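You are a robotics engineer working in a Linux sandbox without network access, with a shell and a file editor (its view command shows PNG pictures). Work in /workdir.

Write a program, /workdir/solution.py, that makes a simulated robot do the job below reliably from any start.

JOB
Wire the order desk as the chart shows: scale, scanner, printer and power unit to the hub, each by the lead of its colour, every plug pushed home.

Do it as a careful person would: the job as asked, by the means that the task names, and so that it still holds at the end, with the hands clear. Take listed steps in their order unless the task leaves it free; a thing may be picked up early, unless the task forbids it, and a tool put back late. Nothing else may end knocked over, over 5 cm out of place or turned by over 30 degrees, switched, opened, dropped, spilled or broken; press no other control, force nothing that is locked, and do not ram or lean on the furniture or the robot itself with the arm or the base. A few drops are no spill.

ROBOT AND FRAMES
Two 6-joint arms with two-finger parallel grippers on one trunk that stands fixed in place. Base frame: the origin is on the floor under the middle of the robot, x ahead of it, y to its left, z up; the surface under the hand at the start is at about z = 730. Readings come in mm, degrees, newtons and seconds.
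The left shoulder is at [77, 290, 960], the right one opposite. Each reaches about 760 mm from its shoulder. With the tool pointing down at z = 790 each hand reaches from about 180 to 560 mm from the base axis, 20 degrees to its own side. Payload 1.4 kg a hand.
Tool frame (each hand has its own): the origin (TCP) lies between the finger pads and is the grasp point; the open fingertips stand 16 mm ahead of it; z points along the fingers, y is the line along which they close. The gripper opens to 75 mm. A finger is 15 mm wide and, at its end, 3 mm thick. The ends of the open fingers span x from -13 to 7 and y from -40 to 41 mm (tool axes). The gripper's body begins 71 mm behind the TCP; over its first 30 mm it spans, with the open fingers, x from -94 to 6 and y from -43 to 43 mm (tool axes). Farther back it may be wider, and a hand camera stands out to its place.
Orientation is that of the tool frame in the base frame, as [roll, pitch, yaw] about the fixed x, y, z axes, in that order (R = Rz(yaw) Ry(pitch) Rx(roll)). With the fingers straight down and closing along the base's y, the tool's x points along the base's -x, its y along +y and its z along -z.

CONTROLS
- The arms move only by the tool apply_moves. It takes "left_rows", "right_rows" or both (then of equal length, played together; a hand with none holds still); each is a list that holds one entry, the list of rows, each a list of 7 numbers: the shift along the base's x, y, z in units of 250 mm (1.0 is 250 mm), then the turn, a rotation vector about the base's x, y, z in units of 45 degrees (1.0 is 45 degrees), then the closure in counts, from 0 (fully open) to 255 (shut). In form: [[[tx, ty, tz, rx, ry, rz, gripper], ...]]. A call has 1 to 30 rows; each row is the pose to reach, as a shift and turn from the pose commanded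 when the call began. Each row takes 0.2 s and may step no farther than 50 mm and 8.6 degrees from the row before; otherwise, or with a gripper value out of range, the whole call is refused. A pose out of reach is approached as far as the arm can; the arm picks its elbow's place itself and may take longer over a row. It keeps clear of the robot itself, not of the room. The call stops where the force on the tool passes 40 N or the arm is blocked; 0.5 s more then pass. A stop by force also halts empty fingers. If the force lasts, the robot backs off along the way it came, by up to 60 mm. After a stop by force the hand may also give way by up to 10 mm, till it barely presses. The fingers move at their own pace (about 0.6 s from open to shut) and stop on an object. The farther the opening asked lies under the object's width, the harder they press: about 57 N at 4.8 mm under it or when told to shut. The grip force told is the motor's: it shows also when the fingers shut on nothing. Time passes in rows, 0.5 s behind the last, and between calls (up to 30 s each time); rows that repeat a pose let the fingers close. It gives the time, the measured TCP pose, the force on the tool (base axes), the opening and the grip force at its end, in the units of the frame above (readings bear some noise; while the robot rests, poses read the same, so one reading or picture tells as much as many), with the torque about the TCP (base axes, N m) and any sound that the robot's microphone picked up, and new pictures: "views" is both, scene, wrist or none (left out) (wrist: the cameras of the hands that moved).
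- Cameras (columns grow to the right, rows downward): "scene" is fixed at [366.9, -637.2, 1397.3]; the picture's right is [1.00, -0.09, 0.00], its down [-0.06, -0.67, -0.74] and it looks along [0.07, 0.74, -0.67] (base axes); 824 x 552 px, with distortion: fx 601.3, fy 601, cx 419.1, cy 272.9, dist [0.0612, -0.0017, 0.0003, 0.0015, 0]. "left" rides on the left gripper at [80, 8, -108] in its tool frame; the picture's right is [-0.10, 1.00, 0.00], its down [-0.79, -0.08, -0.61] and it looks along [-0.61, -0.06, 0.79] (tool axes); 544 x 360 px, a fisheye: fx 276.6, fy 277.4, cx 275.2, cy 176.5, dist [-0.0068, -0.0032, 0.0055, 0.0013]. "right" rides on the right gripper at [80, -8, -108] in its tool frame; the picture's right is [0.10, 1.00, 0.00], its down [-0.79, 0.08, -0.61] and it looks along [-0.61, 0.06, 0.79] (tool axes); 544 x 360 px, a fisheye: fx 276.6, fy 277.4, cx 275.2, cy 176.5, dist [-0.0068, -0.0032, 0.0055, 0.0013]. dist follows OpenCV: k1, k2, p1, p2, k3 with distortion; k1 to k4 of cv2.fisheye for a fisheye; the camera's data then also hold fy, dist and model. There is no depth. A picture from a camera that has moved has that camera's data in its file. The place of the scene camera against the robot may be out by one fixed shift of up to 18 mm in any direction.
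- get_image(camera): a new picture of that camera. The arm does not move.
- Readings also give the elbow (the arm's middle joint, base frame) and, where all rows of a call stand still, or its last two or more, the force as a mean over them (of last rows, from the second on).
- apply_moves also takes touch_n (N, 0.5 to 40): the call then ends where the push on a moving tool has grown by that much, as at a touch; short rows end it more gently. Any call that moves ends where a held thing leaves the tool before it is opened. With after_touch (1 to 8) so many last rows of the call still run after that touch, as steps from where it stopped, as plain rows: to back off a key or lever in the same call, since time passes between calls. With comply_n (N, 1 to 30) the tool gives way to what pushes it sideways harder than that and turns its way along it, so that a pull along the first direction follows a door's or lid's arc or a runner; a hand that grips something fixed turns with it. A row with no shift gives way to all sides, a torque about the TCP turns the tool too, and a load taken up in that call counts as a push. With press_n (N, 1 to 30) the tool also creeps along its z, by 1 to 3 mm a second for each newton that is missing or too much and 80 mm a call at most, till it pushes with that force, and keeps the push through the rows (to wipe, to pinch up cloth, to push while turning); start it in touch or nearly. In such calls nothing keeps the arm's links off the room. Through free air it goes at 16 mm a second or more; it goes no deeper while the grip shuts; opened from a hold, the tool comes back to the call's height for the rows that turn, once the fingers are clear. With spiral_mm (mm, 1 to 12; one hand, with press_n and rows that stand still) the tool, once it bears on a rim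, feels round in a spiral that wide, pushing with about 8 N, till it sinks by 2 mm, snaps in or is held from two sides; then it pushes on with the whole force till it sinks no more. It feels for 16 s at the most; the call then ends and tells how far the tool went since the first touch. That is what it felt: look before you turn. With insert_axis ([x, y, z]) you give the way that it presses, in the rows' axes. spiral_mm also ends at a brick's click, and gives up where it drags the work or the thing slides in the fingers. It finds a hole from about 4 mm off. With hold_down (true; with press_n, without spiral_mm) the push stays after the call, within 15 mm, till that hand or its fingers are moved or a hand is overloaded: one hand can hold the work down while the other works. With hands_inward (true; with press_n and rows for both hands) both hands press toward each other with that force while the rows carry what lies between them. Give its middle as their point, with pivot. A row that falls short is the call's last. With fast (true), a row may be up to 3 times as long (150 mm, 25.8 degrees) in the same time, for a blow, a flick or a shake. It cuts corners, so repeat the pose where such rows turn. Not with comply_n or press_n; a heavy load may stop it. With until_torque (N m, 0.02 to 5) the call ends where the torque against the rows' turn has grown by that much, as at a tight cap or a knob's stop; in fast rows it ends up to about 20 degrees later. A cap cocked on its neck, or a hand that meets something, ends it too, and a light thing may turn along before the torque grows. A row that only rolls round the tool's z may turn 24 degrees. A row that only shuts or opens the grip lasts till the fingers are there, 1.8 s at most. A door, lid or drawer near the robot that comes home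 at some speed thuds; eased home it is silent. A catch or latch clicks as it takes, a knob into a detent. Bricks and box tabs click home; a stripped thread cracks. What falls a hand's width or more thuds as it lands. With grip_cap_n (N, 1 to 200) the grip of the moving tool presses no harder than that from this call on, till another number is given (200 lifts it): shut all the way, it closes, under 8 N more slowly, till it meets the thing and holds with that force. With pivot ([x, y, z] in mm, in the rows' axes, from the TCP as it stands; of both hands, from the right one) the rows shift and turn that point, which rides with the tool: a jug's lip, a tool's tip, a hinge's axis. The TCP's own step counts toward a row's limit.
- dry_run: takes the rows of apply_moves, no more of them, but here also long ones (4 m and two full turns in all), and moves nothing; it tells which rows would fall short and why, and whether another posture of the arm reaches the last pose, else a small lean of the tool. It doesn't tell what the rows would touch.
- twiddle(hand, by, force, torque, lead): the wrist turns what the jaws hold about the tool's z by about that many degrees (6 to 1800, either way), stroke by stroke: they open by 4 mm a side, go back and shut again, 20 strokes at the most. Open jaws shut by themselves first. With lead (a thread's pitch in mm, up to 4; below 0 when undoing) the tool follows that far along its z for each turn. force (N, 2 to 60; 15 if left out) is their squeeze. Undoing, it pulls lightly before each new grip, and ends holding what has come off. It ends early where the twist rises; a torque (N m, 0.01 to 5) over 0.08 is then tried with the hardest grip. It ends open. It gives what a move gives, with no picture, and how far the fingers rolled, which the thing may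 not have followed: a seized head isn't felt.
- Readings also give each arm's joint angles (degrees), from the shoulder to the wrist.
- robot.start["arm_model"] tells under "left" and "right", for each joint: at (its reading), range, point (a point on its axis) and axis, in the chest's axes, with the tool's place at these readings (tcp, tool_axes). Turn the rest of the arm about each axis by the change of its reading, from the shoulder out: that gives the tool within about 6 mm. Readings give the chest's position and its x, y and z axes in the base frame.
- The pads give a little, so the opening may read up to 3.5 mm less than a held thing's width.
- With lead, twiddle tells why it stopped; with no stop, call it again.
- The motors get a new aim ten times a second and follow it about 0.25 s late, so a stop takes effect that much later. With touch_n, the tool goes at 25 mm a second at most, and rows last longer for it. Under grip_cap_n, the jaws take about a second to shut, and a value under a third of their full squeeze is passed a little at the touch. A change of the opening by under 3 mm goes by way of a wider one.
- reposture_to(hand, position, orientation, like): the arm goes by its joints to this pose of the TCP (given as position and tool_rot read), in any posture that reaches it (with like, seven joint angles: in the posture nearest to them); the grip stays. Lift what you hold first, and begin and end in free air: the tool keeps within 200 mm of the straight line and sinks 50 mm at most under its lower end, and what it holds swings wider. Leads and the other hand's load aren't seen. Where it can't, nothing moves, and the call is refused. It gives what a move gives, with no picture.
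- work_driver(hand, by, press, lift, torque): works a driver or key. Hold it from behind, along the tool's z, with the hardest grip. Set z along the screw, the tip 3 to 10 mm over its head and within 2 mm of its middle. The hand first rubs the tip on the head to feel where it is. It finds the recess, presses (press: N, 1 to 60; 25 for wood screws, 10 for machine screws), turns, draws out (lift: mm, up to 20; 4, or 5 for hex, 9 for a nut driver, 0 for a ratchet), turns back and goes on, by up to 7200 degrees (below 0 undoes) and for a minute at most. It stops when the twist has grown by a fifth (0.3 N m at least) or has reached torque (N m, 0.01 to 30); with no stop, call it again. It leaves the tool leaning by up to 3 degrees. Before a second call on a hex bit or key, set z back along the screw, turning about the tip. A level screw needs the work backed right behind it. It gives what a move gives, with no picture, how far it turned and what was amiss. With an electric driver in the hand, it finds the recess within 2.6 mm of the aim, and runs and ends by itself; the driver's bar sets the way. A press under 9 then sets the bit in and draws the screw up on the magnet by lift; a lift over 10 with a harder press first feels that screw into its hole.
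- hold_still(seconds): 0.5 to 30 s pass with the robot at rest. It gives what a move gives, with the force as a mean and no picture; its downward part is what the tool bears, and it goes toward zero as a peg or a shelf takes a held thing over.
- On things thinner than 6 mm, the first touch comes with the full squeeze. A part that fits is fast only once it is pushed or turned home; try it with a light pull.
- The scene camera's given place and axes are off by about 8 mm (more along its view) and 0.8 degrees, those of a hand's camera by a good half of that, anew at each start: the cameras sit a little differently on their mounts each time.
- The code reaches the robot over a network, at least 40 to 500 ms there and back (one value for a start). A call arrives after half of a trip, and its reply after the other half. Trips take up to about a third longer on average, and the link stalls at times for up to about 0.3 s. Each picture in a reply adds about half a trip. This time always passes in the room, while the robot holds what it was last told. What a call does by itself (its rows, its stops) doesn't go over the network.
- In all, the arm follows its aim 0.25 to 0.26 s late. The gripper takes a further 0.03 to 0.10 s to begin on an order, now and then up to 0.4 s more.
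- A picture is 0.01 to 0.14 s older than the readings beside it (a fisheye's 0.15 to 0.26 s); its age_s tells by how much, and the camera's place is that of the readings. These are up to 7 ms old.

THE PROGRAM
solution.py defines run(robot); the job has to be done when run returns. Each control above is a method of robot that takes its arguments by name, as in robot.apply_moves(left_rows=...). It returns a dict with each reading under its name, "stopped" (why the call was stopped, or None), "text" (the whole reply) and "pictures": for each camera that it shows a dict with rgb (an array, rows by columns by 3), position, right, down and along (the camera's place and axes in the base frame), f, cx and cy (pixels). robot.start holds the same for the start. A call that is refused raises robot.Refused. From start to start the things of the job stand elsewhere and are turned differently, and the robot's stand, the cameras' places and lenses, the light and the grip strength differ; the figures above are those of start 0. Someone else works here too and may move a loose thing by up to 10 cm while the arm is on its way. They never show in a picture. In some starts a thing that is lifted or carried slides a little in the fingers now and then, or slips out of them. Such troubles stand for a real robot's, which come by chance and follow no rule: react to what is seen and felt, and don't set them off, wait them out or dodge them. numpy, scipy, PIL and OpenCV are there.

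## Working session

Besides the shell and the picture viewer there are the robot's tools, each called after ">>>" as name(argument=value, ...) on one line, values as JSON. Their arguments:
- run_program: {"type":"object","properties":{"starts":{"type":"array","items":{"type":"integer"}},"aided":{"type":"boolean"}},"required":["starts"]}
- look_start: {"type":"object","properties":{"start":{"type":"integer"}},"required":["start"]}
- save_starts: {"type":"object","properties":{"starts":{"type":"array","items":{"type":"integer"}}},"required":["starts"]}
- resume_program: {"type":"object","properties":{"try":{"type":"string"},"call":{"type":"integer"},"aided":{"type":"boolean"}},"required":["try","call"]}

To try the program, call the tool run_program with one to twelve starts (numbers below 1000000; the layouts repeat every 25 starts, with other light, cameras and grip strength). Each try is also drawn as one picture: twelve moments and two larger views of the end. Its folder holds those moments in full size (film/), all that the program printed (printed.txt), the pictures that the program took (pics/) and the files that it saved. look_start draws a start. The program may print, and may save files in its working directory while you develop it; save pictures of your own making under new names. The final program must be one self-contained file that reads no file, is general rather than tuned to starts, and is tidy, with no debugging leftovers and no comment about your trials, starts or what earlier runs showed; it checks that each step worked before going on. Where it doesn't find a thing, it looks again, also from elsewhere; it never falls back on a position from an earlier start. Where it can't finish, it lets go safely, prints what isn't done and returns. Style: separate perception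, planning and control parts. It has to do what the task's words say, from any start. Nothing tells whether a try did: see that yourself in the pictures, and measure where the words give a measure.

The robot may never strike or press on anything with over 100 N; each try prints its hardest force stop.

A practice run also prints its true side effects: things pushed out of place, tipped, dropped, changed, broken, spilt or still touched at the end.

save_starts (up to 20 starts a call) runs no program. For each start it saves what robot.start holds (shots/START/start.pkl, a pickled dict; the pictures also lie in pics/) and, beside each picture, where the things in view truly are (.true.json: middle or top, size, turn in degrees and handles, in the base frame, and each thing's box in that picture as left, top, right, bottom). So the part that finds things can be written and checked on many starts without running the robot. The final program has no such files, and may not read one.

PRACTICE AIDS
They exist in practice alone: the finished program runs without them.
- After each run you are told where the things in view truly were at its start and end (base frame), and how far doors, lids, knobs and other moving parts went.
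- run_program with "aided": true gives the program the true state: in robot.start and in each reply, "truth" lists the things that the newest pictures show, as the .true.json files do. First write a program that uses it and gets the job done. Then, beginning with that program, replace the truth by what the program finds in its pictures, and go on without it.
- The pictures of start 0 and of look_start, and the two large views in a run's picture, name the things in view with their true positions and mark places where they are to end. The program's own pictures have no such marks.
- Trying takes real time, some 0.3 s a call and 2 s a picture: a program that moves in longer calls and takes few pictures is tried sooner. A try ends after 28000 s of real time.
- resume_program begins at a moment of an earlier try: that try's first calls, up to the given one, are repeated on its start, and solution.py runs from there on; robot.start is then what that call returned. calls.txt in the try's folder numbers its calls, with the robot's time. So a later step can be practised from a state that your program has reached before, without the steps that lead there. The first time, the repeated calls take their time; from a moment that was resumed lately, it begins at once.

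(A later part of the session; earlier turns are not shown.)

```bash
cd /workdir && ls && wc -l src/*.py && cat src/i_plan.py
```

```text
A.pkl
A_keep.pkl
T.pkl
T0.pkl
__pycache__
ba0.py
ba1.pkl
ba1.py
ba2.py
banks.py
boot.py
build.py
build_t.py
build_t2.py
build_t3.py
cal_lead.py
cal_plug.py
cal_plug2.py
clean_t.py
dev.py
dg.sh
ds.py
ed.py
ev_find.py
ev_show.py
ev_sum.py
exp.py
fr.py
fr2.py
fr3.py
fr4.py
geo.py
grip.py
head.py
head2.py
headviews.pkl
inh.py
kin.py
lay.py
lg.sh
lib.py
meas_t.py
mom.py
moments.pkl
mont.py
mv.py
off.py
pics
pl.py
plv.py
probe.py
runs
rv.py
sb.sh
sets.pkl
shim.py
shots
sol_013.py
solution.py
src
src_013
src_020
src_024
src_026
src_029
src_030
src_036
start0
t1.py
t_find.py
top.py
v
    93 src/a_head.py
    70 src/b_print.py
   146 src/b_things.py
    51 src/b_zarm.py
    82 src/c_view.py
   118 src/d_fronts.py
    61 src/e_hand.py
   187 src/f_desk.py
    91 src/g_plugs.py
   262 src/h_find.py
   171 src/h_lead.py
   125 src/i_lead.py
   405 src/i_plan.py
   144 src/k_hand.py
   591 src/l_job.py
  2597 total


# ======================================================================================
# Planning
# ======================================================================================

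FINGERS_DOWN = np.diag([-1.0, 1.0, -1.0])
FINGER_ROOM = 12.0
TRAVEL_Z = DESK_Z + 80.0
MOVE_COST = 3.5

# Grips as (tilt, back): those with which a plug can go into a socket, and steeper ones to move it about.
PLUGGING_GRIPS = ((42, 23), (46, 25), (50, 27))
MOVING_GRIPS = ((-10, 6), (5, 9), (20, 14), (35, 19))

# Where a plug cannot be taken in line, the hand comes askew by one of these, and the fingers turn it as they shut.
SKEWS = (0, -15, 15, -25, 25)

# Where the hand may wait before it comes down to a plug, as (back, up), the best first.
HOVERS = ((6, 38), (20, 36), (-8, 38), (10, 26), (30, 28))


@dataclass(frozen=True)
class Station:
    """A place to look from, by how far it lies to the left of the hub's middle and back from its front."""
    side: str
    left: float
    back: float = 150.0
    tilt: float = 18.0
    yaw: float = 0.0

    def may_show(self, port):
        return self.left > -100 if port.colour in ("red", "yellow") else self.left < 100


STATIONS = (Station("left", 110), Station("left", 300), Station("right", -70), Station("right", -260))
OTHER_STATIONS = (Station("left", 200, 175, 10, 20), Station("right", -170, 175, 10, -15), Station("left", 20, 175, 10),
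                  Station("right", 30, 175, 10, -10), Station("left", 390, 175, 10), Station("right", -350, 175, 10),
                  Station("left", 260, 130, 25, 20), Station("right", -120, 130, 5, 20), Station("left", 160, 130, 5, -20))


def facing(point, yaw, tilt):
    """Tool pose with the fingers swung forward from straight down by `tilt`, the camera behind them."""
    return Pose(heading(yaw, tilt) @ FINGERS_DOWN, point)


def meets_stand(tool, margin=4.0):
    """Whether the hand's camera would come too near the front edge of the robot's own stand."""
    x, _, z = tool.out([80, 0, -108]) - margin
    return x < (194 if z < 874 else 146)


def grip_on(shape, tilt, back):
    """The tool's pose in a plug's frame: `back` behind its shoulder, the fingertips level with its underside."""
    lowest = 6 * np.sin(np.radians(tilt)) + 16 * np.cos(np.radians(tilt))
    return facing([-back, 0, lowest - shape.height / 2 - 0.4], 0, tilt)


def level(plug, skew=0.0):
    """The pose that a plug would have lying flat on the desk where it is, turned by `skew`."""
    return lying(plug.shape, plug.middle, yaw_of(plug.pose.R[:, 0]) + skew)


@dataclass(eq=False)
class Step:
    """One hand takes a plug and plugs it in ("plug"), lays it down at a spot ("move"), pulls it out of its socket
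    to lay it down ("unplug") or pushes it home again ("press"); or it draws a piece of the bare lead to a spot ("draw")."""
    kind: str
    port: Port
    plug: Plug
    side: str
    grip: Pose
    cost: float
    skew: float = 0.0
    spot: Pose = None

    def grasp(self, plug):
        return level(plug, self.skew) @ self.grip


def taking(plug, grip, skew=0.0):
    """The low points of a lying plug and of the hand that comes down round it and shuts."""
    shape = plug.shape
    axis = [(x, 0, 1.5 - shape.height / 2) for x in np.arange(-shape.length, 1, 4)]
    fingers = [grip.out(hand_points(gap)) for gap in (shape.width, shape.width + FINGER_ROOM)]
    points = level(plug, skew).out(np.vstack([axis, *fingers]))
    return points[points[:, 2] < DESK_Z + SOCKET_HEIGHT + 10]


def askew(plug):
    """A cost for a plug that does not point toward the devices."""
    return (yaw_of(plug.pose.R[:, 0]) / 55) ** 2


class Planner:
    """Finds out where the hands can go, and by which ways."""

    def __init__(self, desk, linkages):
        self.desk, self.linkages = desk, linkages

    def station(self, left, back, tilt, yaw=0.0):
        bank = self.desk.pose("bank")
        return Station("left" if bank.p[1] / 2 + left > 0 else "right", left, back, tilt, yaw)

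    def station_over(self, point):
        """A station from which the camera looks steeply down on a point of the desk."""
        ahead, left, _ = self.desk.pose("bank").into(point)
        return self.station(80 * round(left / 80), max(150, 50 * round((10 - ahead) / 50)), 0)

    def station_behind(self, port):
        """A station from which the camera looks along a port's plug."""
        socket = self.desk.pose("bank").inv @ self.desk.socket(port)
        ahead, left, _ = 10 * np.round(socket.out([-150, 0, 0]) / 10)
        return self.station(left, -ahead, 18, 5 * round(yaw_of(socket.R[:, 0]) / 5))

    def room(self, tool, gap):
        return self.desk.clearance(tool.out(hand_points(gap)))

    def room_along(self, start, end, gap):
        return min(self.room(pose, gap) for pose in between(start, end, 10, 10))

    def strain(self, side, tool, margin=2.0):
        """From 0 for a pose that an arm takes with ease to 1 at a joint's end; infinite where it cannot."""
        linkage = self.linkages[side]
        if meets_stand(tool, 2 * margin):
            return np.inf
        angles = linkage.solve(tool, linkage.at)
        spare = np.minimum(angles - linkage.range[:, 0], linkage.range[:, 1] - angles).min()
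        if (spare < 2 + 2 * margin or np.abs(linkage.pose(angles).step_to(tool)).max() > 0.5
                or self.desk.clearance(linkage.wrist_points(angles)) < Linkage.WRIST_RADIUS + 1.5 * margin):
            return np.inf
        return max(0.0, 1 - spare / 35)

    def over(self, grasp, gap):
        """Where the hand waits and looks before it comes down to a grasp."""
        ahead = np.array([grasp.R[1, 1], -grasp.R[0, 1], 0])
        poses = [grasp.shifted([0, 0, up] - back * ahead) for back, up in HOVERS]
        if self.room_along(grasp, poses[0], gap) > 8 and not meets_stand(poses[0]):
            return poses[0]
        return max(poses, key=lambda pose: min(self.room_along(grasp, pose, gap), 8) - 20 * meets_stand(pose))

    def can_take(self, side, grasp, shape, margin=2.0):
        gap = shape.width + FINGER_ROOM
        if self.room(grasp, gap) < margin or np.isinf(self.strain(side, grasp, margin)):
            return False
        over = self.over(grasp, gap)
        return self.room_along(grasp, over, gap) > margin and np.isfinite(self.strain(side, over, margin))

    def route(self, start, goal, gap, carried=0.0):
        """Waypoints to a goal: up, across clear of the devices and of the plugs in them, and down."""
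        points = np.vstack([hand_points(gap), goal.into(goal.p + [carried, 0, -11])])
        routes = []
        for z, back in itertools.product((TRAVEL_Z, TRAVEL_Z + 55), range(0, 160, 10)):
            ends = [Pose(pose.R, [min(pose.p[0], max(start.p[0], goal.p[0]) - back), pose.p[1], max(pose.p[2], z)])
                    for pose in (start, goal)]
            across = [ends[0]] + between(*ends, 15, 10)
            lack = max(0.0, 16 - min(self.desk.clearance(pose.out(points)) for pose in across))
            routes.append((lack + 4 * any(map(meets_stand, across)), ends))
            if not routes[-1][0]:
                break
        ends = min(routes, key=lambda entry: entry[0])[1]
        rise = Pose(start.R, [start.p[0] - min(start.p[0] - ends[0].p[0], 25), *ends[0].p[1:]])
        return [rise, *ends, goal] if self.room(rise, gap) > 8 else [*ends, goal]

    def room_at(self, port, grip):
        """How near the hand comes to a device while the plug goes in."""
        socket = self.desk.socket(port)
        return min(self.room(socket @ Pose(None, [-back, 0, 0]) @ grip, port.shape.width + 4) for back in (0, port.shape.tip + 8))

    def grips_for(self, port):
        """Grips with which a plug can go home, each with a cost for how near the hand comes to a device."""
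        grips = [(grip_on(port.shape, tilt, back), 0.05 * (tilt - 42)) for tilt, back in PLUGGING_GRIPS]
        grips = [(grip, cost + max(0.0, 4 - self.room_at(port, grip))) for grip, cost in grips]
        least = min(cost for _, cost in grips)
        return [(grip, cost - least) for grip, cost in grips if cost < least + 1.5]

    def is_cramped(self, port, room):
        return not any(self.room_at(port, grip) > room and np.isfinite(self.side_cost(side, port, grip))
                       for grip, _ in self.grips_for(port) for side in self.linkages)

    def before(self, port, grip):
        """Where the hand waits and looks before it goes to a socket."""
        socket, gap = self.desk.socket(port), port.shape.width + FINGER_ROOM
        poses = [socket @ Pose(None, [-40 - port.shape.tip, aside, 22]) @ grip for aside in (0, 12, -12, 24, -24)]
        return max(poses, key=lambda pose: min(self.room(pose, gap), 10))

    def side_cost(self, side, port, grip):
        """A cost for working at a socket with this hand."""
        socket = self.desk.socket(port)
        across = (self.desk.pose("bank").p[1] / 2 - socket.p[1]) * (1 if side == "left" else -1)
        return max(0.0, across) / 60 + 2 * self.strain(side, socket @ grip)

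    def socket_steps(self, kind, port, cost):
        grip = min(self.grips_for(port), key=lambda entry: entry[1])[0]
        return [Step(kind, port, seated_plug(self.desk, port), side, grip, cost + self.side_cost(side, port, grip))
                for side in self.linkages]

    def ways_to_take(self, port, plug, grips, skews=SKEWS):
        """The steps in which a hand gets at a lying thing with one of some grips, given as (kind, grip, cost)."""
        for skew in skews:
            steps = [Step(kind, port, plug, side, grip, cost + abs(skew) / 15, skew)
                     for kind, grip, cost in grips for side in self.linkages]
            steps = [step for step in steps if self.can_take(step.side, step.grasp(plug), plug.shape)]
            for step in steps:
                grasp = step.grasp(plug)
                squeeze = 1.5 * plug.doubt + 2 - self.room(grasp, plug.shape.width + FINGER_ROOM)
                step.cost += 2 * self.strain(step.side, grasp) + max(0.0, squeeze) / 5
            if steps:
                return steps
        return []


def moving_grips(kind, shape, best_tilt):
    return [(kind, grip_on(shape, tilt, back), MOVE_COST + abs(tilt - best_tilt) / 40) for tilt, back in MOVING_GRIPS]


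def with_lead(leads, lead):
    return tuple(lead if other.colour == lead.colour else other for other in leads)


class Outlook:
    """Chooses the next step by looking ahead over all orders of plugging in, for one in which no lead hinders another.

    A state of the desk is a tuple of leads. `history` lists the steps that were tried before.
    """

    HOPELESS = 16.0
    TROUBLED = 4.0

    def __init__(self, planner, history):
        self.planner, self.desk, self.history = planner, planner.desk, history
        self.closed = {}
        for name in ("plugged", "ways", "clash", "snag", "troubles", "hindrance", "rest"):
            setattr(self, name, lru_cache(None)(getattr(self, name)))

    def work(self, leads):
        return [(lead, port) for lead in leads for port in lead.loose_ports if self.desk.knows(port)]

    def plugged(self, lead, port):
        after = with_plug_at(lead, port, self.desk.socket(port))
        return after if after.loose_ports else self.closed.setdefault(lead.colour, after)

    def staleness(self, step):
        """A cost for doing again what was done before, above all with the same hand and at the same place."""
        same_place = sum(np.linalg.norm(old.plug.middle - step.plug.middle) < 20 for old in self.history if old.port == step.port)
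        return 2.0 * same_place + sum(1.5 * (step.kind != "plug") + 0.7 * (old.side == step.side)
                                      for old in self.history if (old.kind, old.port) == (step.kind, step.port))

    def ways(self, lead, port):
        """The steps in which a hand gets at a port's loose plug, with their costs apart from any lead in the way."""
        plug = lead.ends[port]
        grips = [("plug", grip, cost) for grip, cost in self.planner.grips_for(port)] + moving_grips("move", plug.shape, 30)
        steps = self.planner.ways_to_take(port, plug, grips)
        for step in steps:
            step.cost += askew(plug) + 4 * max(0.0, 0.8 - plug.score) + self.staleness(step)
            step.cost += self.planner.side_cost(step.side, port, step.grip) if step.kind == "plug" else 0.0
        return steps

    def clash(self, plug, grip, skew, other):
        if other.colour == plug.colour:
            return clash(other, taking(plug, grip, skew), spared=plug.middle)
        return clash(other, taking(plug, grip, skew), plug.doubt)

    def snag(self, lead, port, other):
        return 0.0 if other is lead else snag(lead, lead.ends[port], self.desk.socket(port), other)

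    def troubles(self, lead, port, other):
        """For each of the ways to take a plug, a cost for another lead being in the way, or its own."""
        clashes = [self.clash(step.plug, step.grip, step.skew, other) for step in self.ways(lead, port)]
        return np.array(clashes) + self.snag(lead, port, other)

    def cost(self, leads, lead, port):
        """The cost of getting a plug home by the best way; after a move it has yet to be taken again."""
        costs = [step.cost + 2.5 * (step.kind == "move") for step in self.ways(lead, port)]
        if costs:
            cost = min(costs + sum(self.troubles(lead, port, other) for other in leads))
        else:
            cost = self.HOPELESS + sum(self.hindrance(lead, port, other) for other in leads)
        return min(cost, self.HOPELESS + (cost - self.HOPELESS) / 3)

    def rest(self, leads):
        """The least cost of all that is left to do, and the ports that are troublesome in that order."""
        plans = []
        for lead, port in self.work(leads):
            cost = self.cost(leads, lead, port)
            later, troubled = self.rest(with_lead(leads, self.plugged(lead, port)))
            plans.append((cost + later, troubled + [port] * int(cost > self.TROUBLED)))
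        return min(plans, key=lambda plan: plan[0], default=(0.0, []))

    def hindrance(self, lead, port, other):
        """A quick guess at `troubles`, by the usual grip alone."""
        return self.clash(lead.ends[port], grip_on(port.shape, *PLUGGING_GRIPS[0]), 0, other) + self.snag(lead, port, other)

    def may_hinder(self, lead, port, other):
        """Whether a lead is in the way of a plug, as it lies or once one of its own plugs is in."""
        later = [self.plugged(other, end) for _, end in self.work([other]) if other is not lead]
        return any(self.hindrance(lead, port, state) > 2 for state in [other] + later)

    def glance(self, leads, changed):
        """A quick guess at how well a lead that was moved will lie among the others."""
        leads = with_lead(leads, changed)
        raised = [self.plugged(lead, port) for lead, port in self.work(leads) if lead is not changed]
        cost = sum(self.hindrance(lead, port, changed) for lead, port in self.work(leads) if lead is not changed)
        for _, port in self.work([changed]):
            plug = changed.ends[port]
            grasp = level(plug) @ grip_on(port.shape, *PLUGGING_GRIPS[0])
            cost += (askew(plug) + 4 * meets_stand(grasp, 12) + 3 * max(0.0, 0.8 - plug.score)
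                     + np.clip(20 - self.planner.room(grasp, port.shape.width + FINGER_ROOM), 0, 30) / 4
                     + sum(self.hindrance(changed, port, other) for other in leads)
                     + 0.3 * sum(self.hindrance(changed, port, other) for other in raised))
        return cost

    def judged(self, leads, options, count=3):
        """The few that look best of some (step with a spot, its lead afterward), with all that they leave to do."""
        options = [(step, after) for step, after in options if not is_taut(after, step.spot.p)]
        options.sort(key=lambda option: option[0].cost + self.glance(leads, option[1]))
        reached = ((step, after) for step, after in options if self.planner.can_take(step.side, step.spot @ step.grip, step.plug.shape))
        return [(step, self.rest(with_lead(leads, after))[0]) for step, after in itertools.islice(reached, count)]

    def ending_at(self, leads, lead, step, spot, cost):
        """A step with a spot to go to, and with the cost of the other leads on the way there."""
        points = taking(replace(step.plug, pose=spot), step.grip)
        cost += sum(snag(lead, step.plug, spot, other) + clash(other, points, 3.0) for other in leads if other is not lead)
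        return replace(step, spot=spot, cost=step.cost + cost)

    def layings(self, leads, lead, step):
        """Good spots for a plug that a step takes, in line with its port: before it, or on the way there."""
        socket, options = self.desk.socket(step.port), []
        now = socket.into(step.plug.middle)
        for back, aside in itertools.product((50, 70, 90, 110, 130), np.arange(min(now[1], 0) - 80, max(now[1], 0) + 90, 20)):
            spot = lying(step.port.shape, socket.out([-back, aside, 0]), yaw_of(socket.R[:, 0]))
            cost = (abs(aside) + abs(aside - now[1])) / 250 + abs(back - 80) / 100
            options.append((self.ending_at(leads, lead, step, spot, cost), with_plug_at(lead, step.port, spot)))
        return self.judged(leads, options)

    def spot_for(self, leads, step):
        """The best spot for a plug that has been lifted, or None. `leads` are by colour, as they lay before."""
        layings = self.layings(tuple(leads.values()), leads[step.port.colour], step)
        return min(layings, key=lambda option: option[0].cost + option[1])[0].spot if layings else None

    def cheapest(self, leads, steps):
        """Of some steps that take a lying thing, a list of the best one, with the cost of the leads in its way."""
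        steps = [(step, sum(self.clash(step.plug, step.grip, step.skew, other) for other in leads)) for step in steps]
        steps = [replace(step, cost=step.cost + cost) for step, cost in steps if cost < 12]
        return sorted(steps, key=lambda step: step.cost)[:1]

    def drawings(self, leads, lead, port):
        """Good ways to shift a lead, and the port's plug with it, by a piece of it."""
        options = []
        for link, pieces in pieces_of(lead, port).items():
            ways = [way for piece in pieces for way in self.planner.ways_to_take(port, piece, moving_grips("draw", PIECE, 8), [0])]
            for step, yaw, far in itertools.product(self.cheapest(leads, ways), range(0, 360, 45), (45, 90)):
                spot = step.plug.pose.shifted(far * heading(yaw)[:, 0])
                cost = 1.5 + far / 100 + self.staleness(step)
                options.append((self.ending_at(leads, lead, step, spot, cost), with_piece_at(lead, link, step.plug, spot)))
        return self.judged(leads, options)

    def remedies(self, leads, lead, port):
        """The steps that put one end of a lead elsewhere, each with the cost of all that it leaves to do."""
        if port in self.desk.seated:
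            step = min(self.planner.socket_steps("unplug", port, 2 * MOVE_COST), key=lambda step: step.cost)
            steps = [replace(step, cost=step.cost + self.staleness(step))]
        else:
            steps = self.cheapest(leads, [way for way in self.ways(lead, port) if way.kind == "move"])
        return [option for step in steps for option in self.layings(leads, lead, step)] + self.drawings(leads, lead, port)

    def next_step(self, leads):
        """The most promising step, or None."""
        options = []
        for lead, port in self.work(leads):
            later = self.rest(with_lead(leads, self.plugged(lead, port)))[0] - 0.3 * (MATE[port] in self.desk.seated)
            snags = sum(self.snag(lead, port, other) for other in leads)
            for step in self.cheapest(leads, [way for way in self.ways(lead, port) if way.kind == "plug"]):
                options.append((step.cost + snags + later, step))
        plain, troubled = self.rest(leads)
        hindered = [(lead, port) for lead, port in self.work(leads) if port in troubled]
        tangled = [other for lead, port in hindered for cause in leads if self.may_hinder(lead, port, cause) for other in (lead, cause)]
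        for lead, port in dict.fromkeys(hindered + [(lead, end) for lead in tangled for end in filter(self.desk.knows, lead.ends)]):
            options += [(step.cost + later + 8 * (later > plain - 1) + 0.7 * (port not in troubled), step)
                        for step, later in self.remedies(leads, lead, port)]
        note_options(plain, troubled, options)
        return min((option for option in options if np.isfinite(option[0])), key=lambda option: option[0], default=(0, None))[1]


class Search:
    """Where across a socket's mouth the way in may be, after the places that were tried in vain."""

    def __init__(self):
        line = np.arange(-6, 6.01, 0.2)
        self.places = np.stack(np.meshgrid(line, line, indexing="ij"), -1)
        distance = np.linalg.norm(self.places / [0.9, 1.1], axis=-1)
        self.belief = np.exp(-0.5 * distance ** 2) + 0.03 * np.exp(-0.5 * (distance / 2.2) ** 2)

    def _catch(self, place):
        return 0.85 / (1 + (np.linalg.norm(self.places - place, axis=-1) / 1.1) ** 6)

    def best(self):
        return self.places[np.unravel_index(np.argmax(cv2.GaussianBlur(self.belief, (0, 0), 3.5)), self.belief.shape)]

    def promise(self, place):
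        """The chance at a place, against that at the best one."""
        return (self.belief * self._catch(place)).sum() / (self.belief * self._catch(self.best())).sum()

    def rule_out(self, place):
        self.belief *= 1 - self._catch(place)
```

```bash
cd /workdir && cat src/i_lead.py && cat src/l_job.py
```

```text
# ======================================================================================
# Planning: what a lead does when it is moved
# ======================================================================================

class Chain:
    """A lead seen from above, as a springy chain that rubs on the desk. Its first and last links are the plugs."""

    LINKS = 14
    RUB, PLUG_RUB = 7.2e-6, 2.9e-3

    def __init__(self, lead):
        self.lead, self.plugs = lead, list(lead.ends.values())
        self.nodes = np.vstack([self.plugs[0].pose.p, lead.curve[::len(lead.curve) // 12], self.plugs[1].pose.p])[:, :2]
        links = np.diff(self.nodes, axis=0)
        self.lengths, self.yaws = np.linalg.norm(links, axis=1), np.unwrap(np.arctan2(links[:, 1], links[:, 0]))
        self.rest = REST_BENDS[lead.colour] * np.sign(self.yaws[-1] - self.yaws[0] + 0.5)
        self.stiffness = np.r_[2, np.ones(11), 2] * 240 / LEAD_LENGTH[lead.colour]
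        self.rub = np.r_[np.array([0.6, 0.4]) * self.PLUG_RUB, self.RUB * self.lengths[2:-1], np.array([0.4, 0.6]) * self.PLUG_RUB]
        self.seated = {link for link, plug in zip((0, self.LINKS - 1), self.plugs) if plug.raised}

    def settle(self, held):
        """Finds the new rest, with the links in `held` at their given nodes and the seated plugs where they are."""
        wanted, pinned = self.nodes.copy(), np.zeros(len(self.nodes), bool)
        for link in self.seated | held.keys():
            wanted[link:link + 2], pinned[link:link + 2] = held.get(link, self.nodes[link:link + 2]), True
        x = np.r_[self.nodes[0], self.yaws]
        bend, behind = np.diff(np.eye(len(x))[2:], axis=0), np.tri(self.LINKS + 1, self.LINKS, -1)
        springs = bend.T * self.stiffness
        for softness in (100.0, *[4.0] * 8):
            self.yaws, links = x[2:], self.lengths * np.stack([np.cos(x[2:]), np.sin(x[2:])])
            self.nodes = x[:2] + behind @ links.T
            miss = self.nodes - wanted
            weights = np.tile(np.where(pinned, 0.1, self.rub / np.sqrt((miss ** 2).sum(1) + softness)), 2)
            jacobian = np.hstack([np.repeat(np.eye(2), len(miss), 0), np.vstack([-behind * links[1], behind * links[0]])])
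            x = x - np.linalg.solve(springs @ bend + jacobian.T * weights @ jacobian,
                                    springs @ (bend @ x - self.rest) + jacobian.T @ (weights * miss.T.ravel()))

    def take(self, link, *frames):
        """Moves a link along with a frame, from the first of its poses to the last, and lets go of it."""
        held = frames[0].into(np.column_stack([self.nodes[link:link + 2], [frames[0].p[2]] * 2]))
        for start, goal in zip(frames, frames[1:]):
            for pose in between(start, goal, 35, 30):
                self.settle({link: pose.out(held)[:, :2]})
        self.seated = self.seated | {link} if is_raised(frames[-1]) else self.seated - {link}
        self.settle({})
        return self.outcome()

    def outcome(self):
        heights, plugs, run = np.full(len(self.nodes), LEAD_RADIUS), [], run_along(self.nodes)
        for link, plug, (shoulder, boot) in zip((0, self.LINKS - 1), self.plugs, (self.nodes[:2], self.nodes[:-3:-1])):
            pose = lying(plug.shape, shoulder - unit(shoulder - boot) * plug.shape.length / 2, yaw_of(shoulder - boot))
            if link in self.seated:
                pose.p[2] = DESK_Z + SOCKET_HEIGHT
                heights = np.maximum(heights, sag(run - run[max(link, 1)]))
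            moved = np.linalg.norm(pose.p - plug.pose.p)
            plugs.append(replace(plug, pose=pose, doubt=min(2 + 0.3 * moved, 10), score=max(plug.score, min(moved / 40, 0.8))))
        return Lead(plugs, np.column_stack([self.nodes, DESK_Z + heights])[1:-1], self.lead.dips)


def with_plug_at(lead, port, goal):
    """A lead as it will lie once a port's plug has been put into a socket or laid down at a spot."""
    goals = [goal @ Pose(None, [-50, 0, 0]), goal] if is_raised(goal) else [goal]
    return Chain(lead).take((Chain.LINKS - 1) * ENDS[lead.colour].index(port), level(lead.ends[port]), *goals)


def with_piece_at(lead, link, piece, goal):
    """A lead as it will lie once a piece of it has been drawn to a goal."""
    return Chain(lead).take(link, piece.pose, goal)


def pieces_of(lead, port):
    """The links behind a port's plug where the bare lead lies low, each with likenesses of a plug lying there either way."""
    curve, pieces = lead.curve[::len(lead.curve) // 12], {}
    for link in range(2, 8) if port == ENDS[lead.colour][0] else range(11, 5, -1):
        start, end = curve[link - 1], curve[link]
        if max(start[2], end[2]) < DESK_Z + 12:
            pieces[link] = [Plug(lead.colour, PIECE, lying(PIECE, (start + end) / 2, yaw_of(way))) for way in (end - start, start - end)]
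    return pieces


def is_taut(lead, point):
    """Whether a lead that is held at a point pulls on a plug that is in its socket."""
    run = lead.run_to(point)
    return any(plug.raised and np.linalg.norm(plug.tip - point) > 0.8 * lead.run_from(port, run) for port, plug in lead.ends.items())


def clash(lead, points, doubt=0.0, spared=None):
    """A cost, up to 15, for how much things with these points would bear on a lead as they come down.

    The stretch of the lead round the point `spared` does not count.
    """
    near = np.linalg.norm(lead.points - points.mean(0), axis=1) < 110
    if spared is not None:
        near &= np.abs(lead.run - lead.run_to(spared)) > 45
    if not near.any():
        return 0.0
    radius, top = lead.radius[near, None], lead.points[near, 2:] + lead.radius[near, None]
    apart = np.linalg.norm(lead.points[near, None, :2] - points[:, :2], axis=-1) - radius
    spread = np.hypot(5.0 if lead.foreseen else 2.5, doubt)
    hit = 1 / (1 + np.exp(np.minimum(1.7 * (apart - 2.5) / spread, 30)))
    depth = np.clip((top - points[:, 2]) / np.minimum(top - DESK_Z, 25), 0, 1)
    stiffness = np.interp(lead.from_socket[near], [45, 75, 115, 170], [15, 10.5, 8.5, 7])
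    return float((np.maximum(stiffness, 11 * (radius[:, 0] > LEAD_RADIUS)) * (hit * depth).max(1)).max())


def snag(lead, held, goal, other):
    """A cost for lifting a lead's plug, or a piece of it, and carrying it to a goal while another lead lies over this one.

    It is worst if that other lead is hooked and taken along: if it lies over the very thing that is taken, if the hand
    passes over it (but to undo a crossing), or if the two end up linked like a chain, each over the other once.
    """
    start = lead.run_to(held.middle)
    lifted = covered = over = under = 0.0
    for mine, theirs, sense in crossings(lead.points, other.points) * [Lead.SPACING, Lead.SPACING, 1]:
        known = [(abs(run - mine), chance) for colour, run, chance in lead.dips if colour == other.colour and abs(run - mine) < 50]
        chance = min(known)[1] if known else float(other.foreseen or other.at(theirs)[2] > DESK_Z + 10)
        lifted = max(lifted, chance * np.interp(abs(mine - start), [55, 115, 205], [1, 0.6, 0.15]))
        covered = max(covered, chance * np.interp(abs(mine - start), [20, 40], [1, 0]))
        over, under = over + sense * (1 - chance), under + sense * chance
    passes = crossings(np.array([held.middle, goal.out([-50 * is_raised(goal), 0, 0]), goal.p]), other.points)[:, 2]
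    over_after = over + passes.sum() * (held.shape is not PIECE) * np.sign(start - lead.run[-1] / 2)
    hooks = len(passes) > 0 and abs(over_after) > abs(over) - 0.3
    return max(lifted * (10 if hooks else 2.5 if other.loose_ports else 0.5), 10 * covered, 14 * min(-over_after * under, 1))


# ======================================================================================
# Control: a plug at its socket
# ======================================================================================

class Insertion:
    """Works the plug in a hand along a socket's axis. The arm is soft, so forces are set by leading its joints."""

    FLEX = 0.26
    TRY_FORCE, HOME_FORCE = 5.0, 14.0

    def __init__(self, hand, socket):
        self.hand, self.socket = hand, socket
        self.force = 0.0
        self.face = -0.2
        self.search = Search()
        self.sounds_before = hand.sounds.copy()

    def heard(self, sound):
        return self.hand.sounds[sound] > self.sounds_before[sound]

    @property
    def tip(self):
        """The plug's tip in the socket's frame, allowing for how the arm bends under its push."""
        load = self.hand.load
        return (self.socket.inv @ self.hand.tool @ load.pose).out([load.shape.tip - self.FLEX * self.force, 0, 0])

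    def tool_for(self, depth, across=(0.0, 0.0)):
        load = self.hand.load
        return self.socket @ Pose(None, [depth - load.shape.tip, *across]) @ load.pose.inv

    def _run(self, poses, forces):
        """Each force is in the socket's axes, or a number for one along the way in."""
        forces = np.array([(force, 0, 0) if np.isscalar(force) else force for force in forces], float)
        point = self.hand.load.pose.out([self.hand.load.shape.tip, 0, 0])
        stopped = self.hand.follow(poses, forces @ self.socket.R.T, point)
        self.force = 0.0 if stopped else forces[-1, 0]
        if not self.heard("snap"):
            if not self.hand.holds:
                raise Setback("the plug has left the fingers")
            if stopped and "blocked" not in stopped:
                raise Setback(stopped)

    def push(self, *forces):
        tip = self.tip
        self._run([self.tool_for(tip[0] + 1, tip[1:] * (abs(self.force) < 1))] * len(forces), forces)

    def relax(self):
        if self.force:
            self.push(*(self.force * share for share in (0.6, 0.3, 0.1, 0.0)))

    def touch(self, across):
        """Backs off the face, if it is on it, and comes in lightly."""
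        depths = self.face + np.array([-4.8, -5.8, -5.8, -4.3, -2.8, -1.3, 0.2, 1.7])
        easing = [0.5 * self.force, 0.0] if self.force else []
        self._run([self.hand.target] * len(easing) + [self.tool_for(depth, across) for depth in depths],
                  easing + [0.0] * len(depths))
        if self.tip[0] < -6:
            raise Setback("something is in the hand's way")

    def find_way(self, touches, sign):
        """Touches till the tip sinks in by `sign` mm, and then drives it home. Tells whether it has snapped in."""
        correction = -0.6 * self.tip[1:]
        for _ in range(touches):
            wanted = self.search.best()
            self.touch(wanted + correction)
            touched = self.tip
            correction = np.clip(correction + 0.5 * (wanted - touched[1:]), -6, 6)
            note("  touch", wanted, touched, "promise %.2f" % self.search.promise(touched[1:]))
            if self.search.promise(touched[1:]) < 0.15 and touched[0] < self.face - 0.5:
                continue
            self.push(2.0, 3.5, self.TRY_FORCE, self.TRY_FORCE)
            tried = self.tip
            note("   try", tried)
            if tried[0] > min(self.face, touched[0] + 0.8) + sign or self.heard("snap"):
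                if self.drive_home():
                    note("ENTERED", self.hand.side, self.hand.load.shape.name, touched)
                    return True
                self.face = min(max(self.face, tried[0] - 0.5), 2.5)
                self.hand.move(self.tool_for(-10, touched[1:]), pace=3, free=False)
            self.search.rule_out(touched[1:])
        self.relax()
        return False

    def drive_home(self, rocks=3):
        """Pushes, rocking a little, for as long as the plug goes deeper. Tells whether it has snapped in."""
        self.push(7.0, 9.0, 10.5, 12.0, 13.0, self.HOME_FORCE)
        note("   home", self.tip, self.heard("snap"))
        for force in self.HOME_FORCE + 1.5 * np.arange(rocks):
            depth = self.tip[0]
            if self.heard("snap") or depth < self.face + 0.7:
                break
            self.push(8.0, 12.0, (force, 1.5, 0), (force, 0, 1.5), (force, -1.5, 0), (force, 0, -1.5), force + 1.5, force + 1.5)
            note("   rock", self.tip, self.heard("snap"))
            if self.tip[0] < min(depth + 0.5, self.hand.load.shape.tip - 4):
                break
        if self.heard("snap"):
            self.push(*np.linspace(max(self.force, 6.0), self.HOME_FORCE, 4))
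            note("   again", self.tip)
        self.relax()
        note("   relaxed", self.tip)
        return self.heard("snap")

    def pull_out(self):
        """Pulls harder and harder till the plug comes, and tells whether it has.

        The pull is partly upward, so that the soft wrist does not swing down onto the desk as it springs back.
        """
        for force in (6.0, 10.0, 13.0, 16.0, 19.0):
            self.push(*np.outer(np.linspace(-self.force, force, 4), [-1, 0, 0.45]))
            note("   pull", force, self.tip, self.heard("pop"))
            if self.heard("pop") or self.tip[0] < -8:
                self.force = 0.0
                self.hand.move(self.tool_for(-25, (0, 5)), pace=15, free=False)
                return True
        self.relax()
        return False


# ======================================================================================
# Control: handling plugs
# ======================================================================================

class Worker:
    """Carries out the planner's steps with two hands."""

    RETREAT = np.array([-22.0, 0.0, 34.0])

    def __init__(self, robot, desk):
        self.desk = desk
        self.sounds = Counter()
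        self.hands = {side: Hand(robot, side, self.sounds) for side in ("left", "right")}
        self.planner = Planner(desk, {side: hand.linkage for side, hand in self.hands.items()})
        self.slips = Counter()

    def park(self, hand, y):
        goal = facing([310, hand.sign * y, DESK_Z + 140], 0, 15)
        return hand.move(*self.planner.route(hand.target, goal, hand.gap))

    def travel(self, hand, goal, pace=40.0):
        """Goes to a pose over the desk, after the other hand has made way."""
        other = self.hands["right" if hand.side == "left" else "left"]
        aside = np.clip(other.sign * goal.p[1] + 350, 120, 500)
        stopped = other.sign * other.target.p[1] < aside - 50 and self.park(other, aside)
        carried = 40.0 if hand.load is not None else 0.0
        for _ in range(2):
            if stopped and stopped != FALLS_SHORT:
                break
            stopped = hand.move(*self.planner.route(hand.target, goal, hand.gap, carried), pace=pace, rest=1)
            if not stopped:
                return
        raise Setback(stopped)

    def look_from(self, station):
        hand = self.hands[station.side]
        point = self.desk.pose("bank").out([-station.back, station.left, 140])
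        hand.counts = counts_for(75)
        with suppress(Setback):
            self.travel(hand, facing([max(point[0], 260 + 1.7 * station.tilt), *point[1:]], station.yaw, station.tilt))
        return hand.look(self.desk)

    def close_on(self, hand, plug, grip):
< truncated lines 289-399 >
...(body)
            if not view.located or not self.desk.knows(port):
                break
            if np.linalg.norm(self.planner.before(port, hand.load.pose.inv).p - goal.p) < 30:
                return
        raise Setback("the socket is not seen")

    def plug_in(self, hand, step):
        port = step.port
        off = (step.grip @ hand.load.pose).p
        if (abs(off[0]) > 4.5 or off[2] < -2.5) and self.slips[port] < 2:
            self.slips[port] += 1
            raise Setback("the plug sits badly in the fingers")
        self.face_socket(hand, port)
        insertion = Insertion(hand, self.desk.socket(port))
        try:
            for sign in (1.2, 0.8, 0.6):
                hand.move(insertion.tool_for(-10), pace=10, rest=1)
                self.check_load(hand, port)
                insertion.socket = self.desk.socket(port)
                note("  before", insertion.tip, "room %.1f" % self.planner.room(insertion.tool_for(port.shape.tip), hand.gap))
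                if insertion.find_way(5, sign):
                    self.desk.seated.add(port)
                    self.let_go(hand)
                    return
                self.desk.loosen(FRONTS[port.device].body, 1.0, 0.5)
            raise Setback("the plug does not go in")
        except Setback:
            hand.move(insertion.tool_for(min(insertion.tip[0], 0) - 25), pace=5, free=False)
            raise

    def draw(self, hand, step):
        """Takes a piece of bare lead and draws it low over the desk to a spot."""
        grasp, goal, gap = step.grasp(step.plug), step.spot @ step.grip, PIECE.width + FINGER_ROOM
        hand.counts = counts_for(gap)
        self.travel(hand, self.planner.over(grasp, gap))
        hand.look(self.desk)
        hand.move(grasp.shifted([0, 0, 16]), pace=12)
        hand.move(grasp.shifted([0, 0, 7]), pace=5)
        for press in (2.0, 6.0):
            hand.move(grasp.shifted([0, 0, -press]), pace=2, rest=1, free=False)
            hand.grip(0)
            caught = hand.gap > LEAD_RADIUS / 3
            note("  draw", hand.gap, hand.tool.p - grasp.p)
            if caught:
                hand.move(grasp.shifted([0, 0, 6]), pace=4, free=False)
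                hand.move(goal.shifted([0, 0, 6]), pace=8, rest=1, free=False)
            hand.grip(gap)
            if caught:
                break
        hand.move(self.planner.over(hand.target, gap), pace=12, rest=1)
        if not caught:
            raise Setback("the fingers do not catch the lead")

    def carry_out(self, step):
        hand = self.hands[step.side]
        if step.kind == "plug":
            self.fetch(hand, step)
            self.plug_in(hand, step)
        elif step.kind == "move":
            self.fetch(hand, step)
            self.lay_down(hand, step.spot)
        elif step.kind == "draw":
            self.draw(hand, step)
        elif step.kind == "press":
            self.take_hold(hand, step)
            Insertion(hand, self.desk.socket(step.port)).drive_home(3 if FRONTS[step.port.device].body == "bank" else 1)
            self.let_go(hand)
        else:
            self.take_hold(hand, step)
            if not Insertion(hand, self.desk.socket(step.port)).pull_out():
                raise Setback("the plug does not come out")
            self.desk.seated.discard(step.port)
            self.lay_down(hand, step.spot)

    def shove_scale(self, force):
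        """Slides the scale a finger's width to the left, with the shut fingers on its front."""
        hand, left, way = self.hands["left"], 126.0, heading(23)[:, 0]

        def tool(depth):
            return self.desk.pose("scale") @ facing([0, left, 52] + depth * way, 0, 62) @ Pose(None, [0, 0, -16])

        hand.counts = counts_for(0)
        self.travel(hand, tool(-27))
        hand.look(self.desk)
        hand.move(tool(-9), pace=5, rest=1)
        poses = [tool(depth) for depth in (-4, -4, -4, -2, 0, 2, 4, 5.5, 7, 8)]
        forces = np.outer(force * np.r_[0.3, 0.6, 0.75, 0.87, 0.95, np.ones(5)], self.desk.pose("scale").R @ way)
        if not hand.follow(poses, forces, [0, 0, 16]):
            hand.follow(poses[-1:] * 4, np.outer([0.6, 0.3, 0.1, 0], forces[-1]), [0, 0, 16])
        hand.move(tool(-32), pace=8)
        self.desk.forget("scale")


# ======================================================================================
# Control: the job
# ======================================================================================

class Job:
    """Looks, plans one step, carries it out, and looks again."""

    MOST_STEPS = 45
    MOST_LOOKS = 24
    MOST_SHOVES = 6
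    MOST_SHOVED = 27.0
    MOST_PRESSES = 2
    HOME_GAP = 1.3

    def __init__(self, robot):
        self.desk = Desk()
        self.worker = Worker(robot, self.desk)
        self.planner = self.worker.planner
        self.sightings = {}
        self.leads = {}
        self.history = []
        self.contrary = Counter()
        self.suspects = []
        self.shoved_from = []

    @property
    def open_ports(self):
        return [port for port in PORTS if port not in self.desk.seated]

    @property
    def plugs(self):
        return loose_plugs(self.sightings.values(), self.open_ports)

    @property
    def gaps(self):
        """How far the seated plugs that were seen well stand out of their sockets."""
        seen = {port: [sighting.gaps[port] for sighting in self.sightings.values() if port in sighting.gaps] for port in self.desk.seated}
        return {port: np.mean(gaps) for port, gaps in seen.items() if gaps}

    @property
    def all_latched(self):
        """Whether the snaps and pops that were heard account for every plug in a socket."""
        return self.worker.sounds["snap"] - self.worker.sounds["pop"] >= len(self.desk.seated)

    def find_bank(self):
        for y, tilt, z in ((150, 0, 880), (120, 22, 870), (220, 30, 850), (120, 35, 830)):
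            for hand in self.worker.hands.values():
                hand.move(facing([290 + tilt, hand.sign * y, z], 0, tilt), rest=1)
                hand.look(self.desk)
            if "bank" in self.desk.names:
                return True
        return False

    def inspect(self, sighting):
        """Brings what is known of the sockets into line with the pictures, once two of them agree."""
        for port, seen in sighting.sockets.items():
            self.contrary[port] = 0 if seen == (port in self.desk.seated) else self.contrary[port] + 1
            note_contrary(self, port, seen)
            if self.contrary[port] >= 2:
                self.contrary[port] = 0
                self.desk.seated ^= {port}
                self.suspects.insert(0, port)
                self.sightings.clear()

    def to_check(self):
        """The seated plugs that are to be looked at, from left to right: all if one may be out, and at the end."""
        ports = [port for port in filter(self.desk.knows, self.desk.seated)
                 if self.contrary[port] or not self.all_latched or not self.open_ports]
        return sorted(ports, key=lambda port: -self.desk.socket(port).p[1])

    def stations_due(self):
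        """The stations near the work that is left, those behind plugs to be checked, and those that may show what is missing."""
        work = [self.desk.pose("bank").into(self.desk.socket(port).p)[1] for port in filter(self.desk.knows, self.open_ports)]
        unchecked = [port for port in self.to_check() if port not in self.gaps or self.contrary[port]]
        plugs = self.plugs
        missing = unchecked + [port for port in PORTS if not self.desk.knows(port) or self.contrary[port]
                               or port in self.open_ports and port not in plugs]
        return ([station for station in STATIONS if any(abs(left - station.left) < 130 for left in work)]
                + [self.planner.station_behind(port) for port in unchecked]
                + [station for station in STATIONS + OTHER_STATIONS if any(map(station.may_show, missing))])

    def survey(self):
        """Looks round till all plugs are accounted for and it is plain how the leads lie, or no station is left."""
        for looks in range(self.MOST_LOOKS + 1):
            due = [station for station in self.stations_due() if station not in self.sightings]
            if not due or looks == self.MOST_LOOKS:
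                sightings = list(self.sightings.values())
                self.leads = find_leads(sightings, self.desk, self.plugs)
                due = [station for station in map(self.planner.station_over, unclear_spots(sightings, self.leads))
                       if station not in self.sightings]
            if not due or looks == self.MOST_LOOKS:
                return
            note("  station", due[0].side[0], *map(int, (due[0].left, due[0].back, due[0].tilt, due[0].yaw)))
            self.sightings[due[0]] = Sighting(self.worker.look_from(due[0]), self.desk)
            self.inspect(self.sightings[due[0]])

    def disturb(self, *points):
        """Forgets what was seen near the places where something has been moved."""
        sides = self.desk.pose("bank").into(np.array(points))[:, 1]
        self.sightings = {station: sighting for station, sighting in self.sightings.items()
                          if not sides.min() - 260 < station.left < sides.max() + 260}

    def times(self, kind, port):
        return sum((step.kind, step.port) == (kind, port) for step in self.history)

    def repairs(self):
        """What is to be done about seated plugs, as (kind, port): about those that stand out or could not be measured,
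        the worst first; then, if one was heard to come loose, about the suspects. What pressing does not mend is redone."""
        gaps, ports = self.gaps, self.to_check()
        proud = sorted((port for port in ports if gaps.get(port, 0) > self.HOME_GAP), key=gaps.get, reverse=True)
        unseen = [port for port in ports if port not in gaps and not self.open_ports and not self.times("press", port)]
        suspects = [port for port in self.suspects if port in ports and not self.all_latched]
        return ([("press", port) for port in proud + unseen + suspects if self.times("press", port) < self.MOST_PRESSES]
                + [("unplug", port) for port in proud if gaps[port] > 2 * self.HOME_GAP and self.times("unplug", port) < 2])

    def next_step(self):
        outlook = Outlook(self.planner, self.history)
        for kind, port in self.repairs():
            self.suspects = [suspect for suspect in self.suspects if suspect != port]
            step = min(self.planner.socket_steps(kind, port, 0.0), key=lambda step: step.cost)
            step.spot = outlook.spot_for(self.leads, step) if kind == "unplug" else None
            if kind == "press" or step.spot is not None:
                return step
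        return outlook.next_step(tuple(self.leads.values()))

    def recover(self, hand, step):
        """After a setback: lays down what the hand has lifted, and lets go."""
        if hand.holds and hand.tool.p[2] > DESK_Z + 30 and step.port not in self.desk.seated:
            spot = step.spot
            if spot is None and self.desk.knows(step.port):
                spot = Outlook(self.planner, []).spot_for(self.leads, replace(step, grip=hand.load.pose.inv))
            self.worker.lay_down(hand, spot or level(step.plug))
        elif hand.load is not None:
            self.worker.let_go(hand)

    def attempt(self, step):
        hand, pops = self.worker.hands[step.side], self.worker.sounds["pop"]
        note_step(self, step)
        try:
            self.worker.carry_out(step)
        except Setback as setback:
            print(f"Setback with {step.port}: {setback}.")
            note("SETBACK", setback)
            self.recover(hand, step)
        finally:
            self.history.append(step)
            self.disturb(step.plug.middle, hand.tool.p)
            if step.kind == "plug" and not self.open_ports:
                self.sightings.clear()
            if self.worker.sounds["pop"] > pops + (step.kind == "unplug"):
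                self.sightings.clear()
                self.suspects = sorted(filter(self.desk.knows, self.desk.seated), key=lambda port: (
                    np.linalg.norm(self.desk.socket(port).p - step.plug.middle) - 100 * (port == MATE[step.port])))

    def make_room(self):
        """Shoves the scale a little if the hand does not fit between it and the scanner. Tells whether it has."""
        if SCALE_PORT not in self.open_ports or not self.desk.knows(SCALE_PORT):
            return False
        middle = self.desk.pose("scale").out(np.mean(BOXES["scale"][0], axis=0))
        room = min(1.5 + 2 * self.times("plug", SCALE_PORT), 7)
        if (len(self.shoved_from) >= self.MOST_SHOVES or not self.planner.is_cramped(SCALE_PORT, room)
                or any(np.linalg.norm(middle - old) > self.MOST_SHOVED for old in self.shoved_from)):
            return False
        note("STEP shove")
        self.shoved_from.append(middle)
        self.disturb(self.desk.socket(SCALE_PORT).p)
        self.worker.shove_scale(min(11.5 + 0.8 * len(self.shoved_from), 14.5))
        return True

    def advance(self):
        """One round of looking and acting. Tells whether there was something to do."""
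        checkpoint(self)
        self.survey()
        note_plugs(self)
        if self.make_room():
            return True
        step = self.next_step()
        if step is not None:
            self.attempt(step)
        return step is not None

    def clear_hands(self):
        for hand in self.worker.hands.values():
            if hand.load is not None:
                self.worker.let_go(hand)
            self.worker.park(hand, max(hand.sign * hand.target.p[1], 200))

    def run(self):
        if not self.find_bank():
            return
        idle = 0
        for _ in range(self.MOST_STEPS):
            try:
                idle = 0 if self.advance() else idle + 1
            except Setback as setback:
                print(f"Setback: {setback}.")
                note("SETBACK outside", setback)
                self.clear_hands()
            if idle and (idle > 2 or not self.open_ports):
                break
            if idle:
                self.sightings.clear()
        note_all_seats(self)
        self.clear_hands()

    def report(self):
        gaps = self.gaps
        faults = [f"Not done: {port}." for port in self.open_ports]
        faults += [f"Not sure that it is home: {port}." for port in self.to_check() if gaps.get(port, np.inf) > self.HOME_GAP]
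        if not faults and not self.all_latched:
            faults.append("All eight plugs look home, but not each was heard to snap in.")
        print("\n".join(faults) or "All eight plugs are home.")


def run(robot):
    robot = Spy(robot)
    job = Job(robot)
    job = resumed(job, robot)
    try:
        job.run()
    except robot.Refused as refusal:
        print(f"The robot refused a move: {refusal}")
        job.clear_hands()
    job.report()
```

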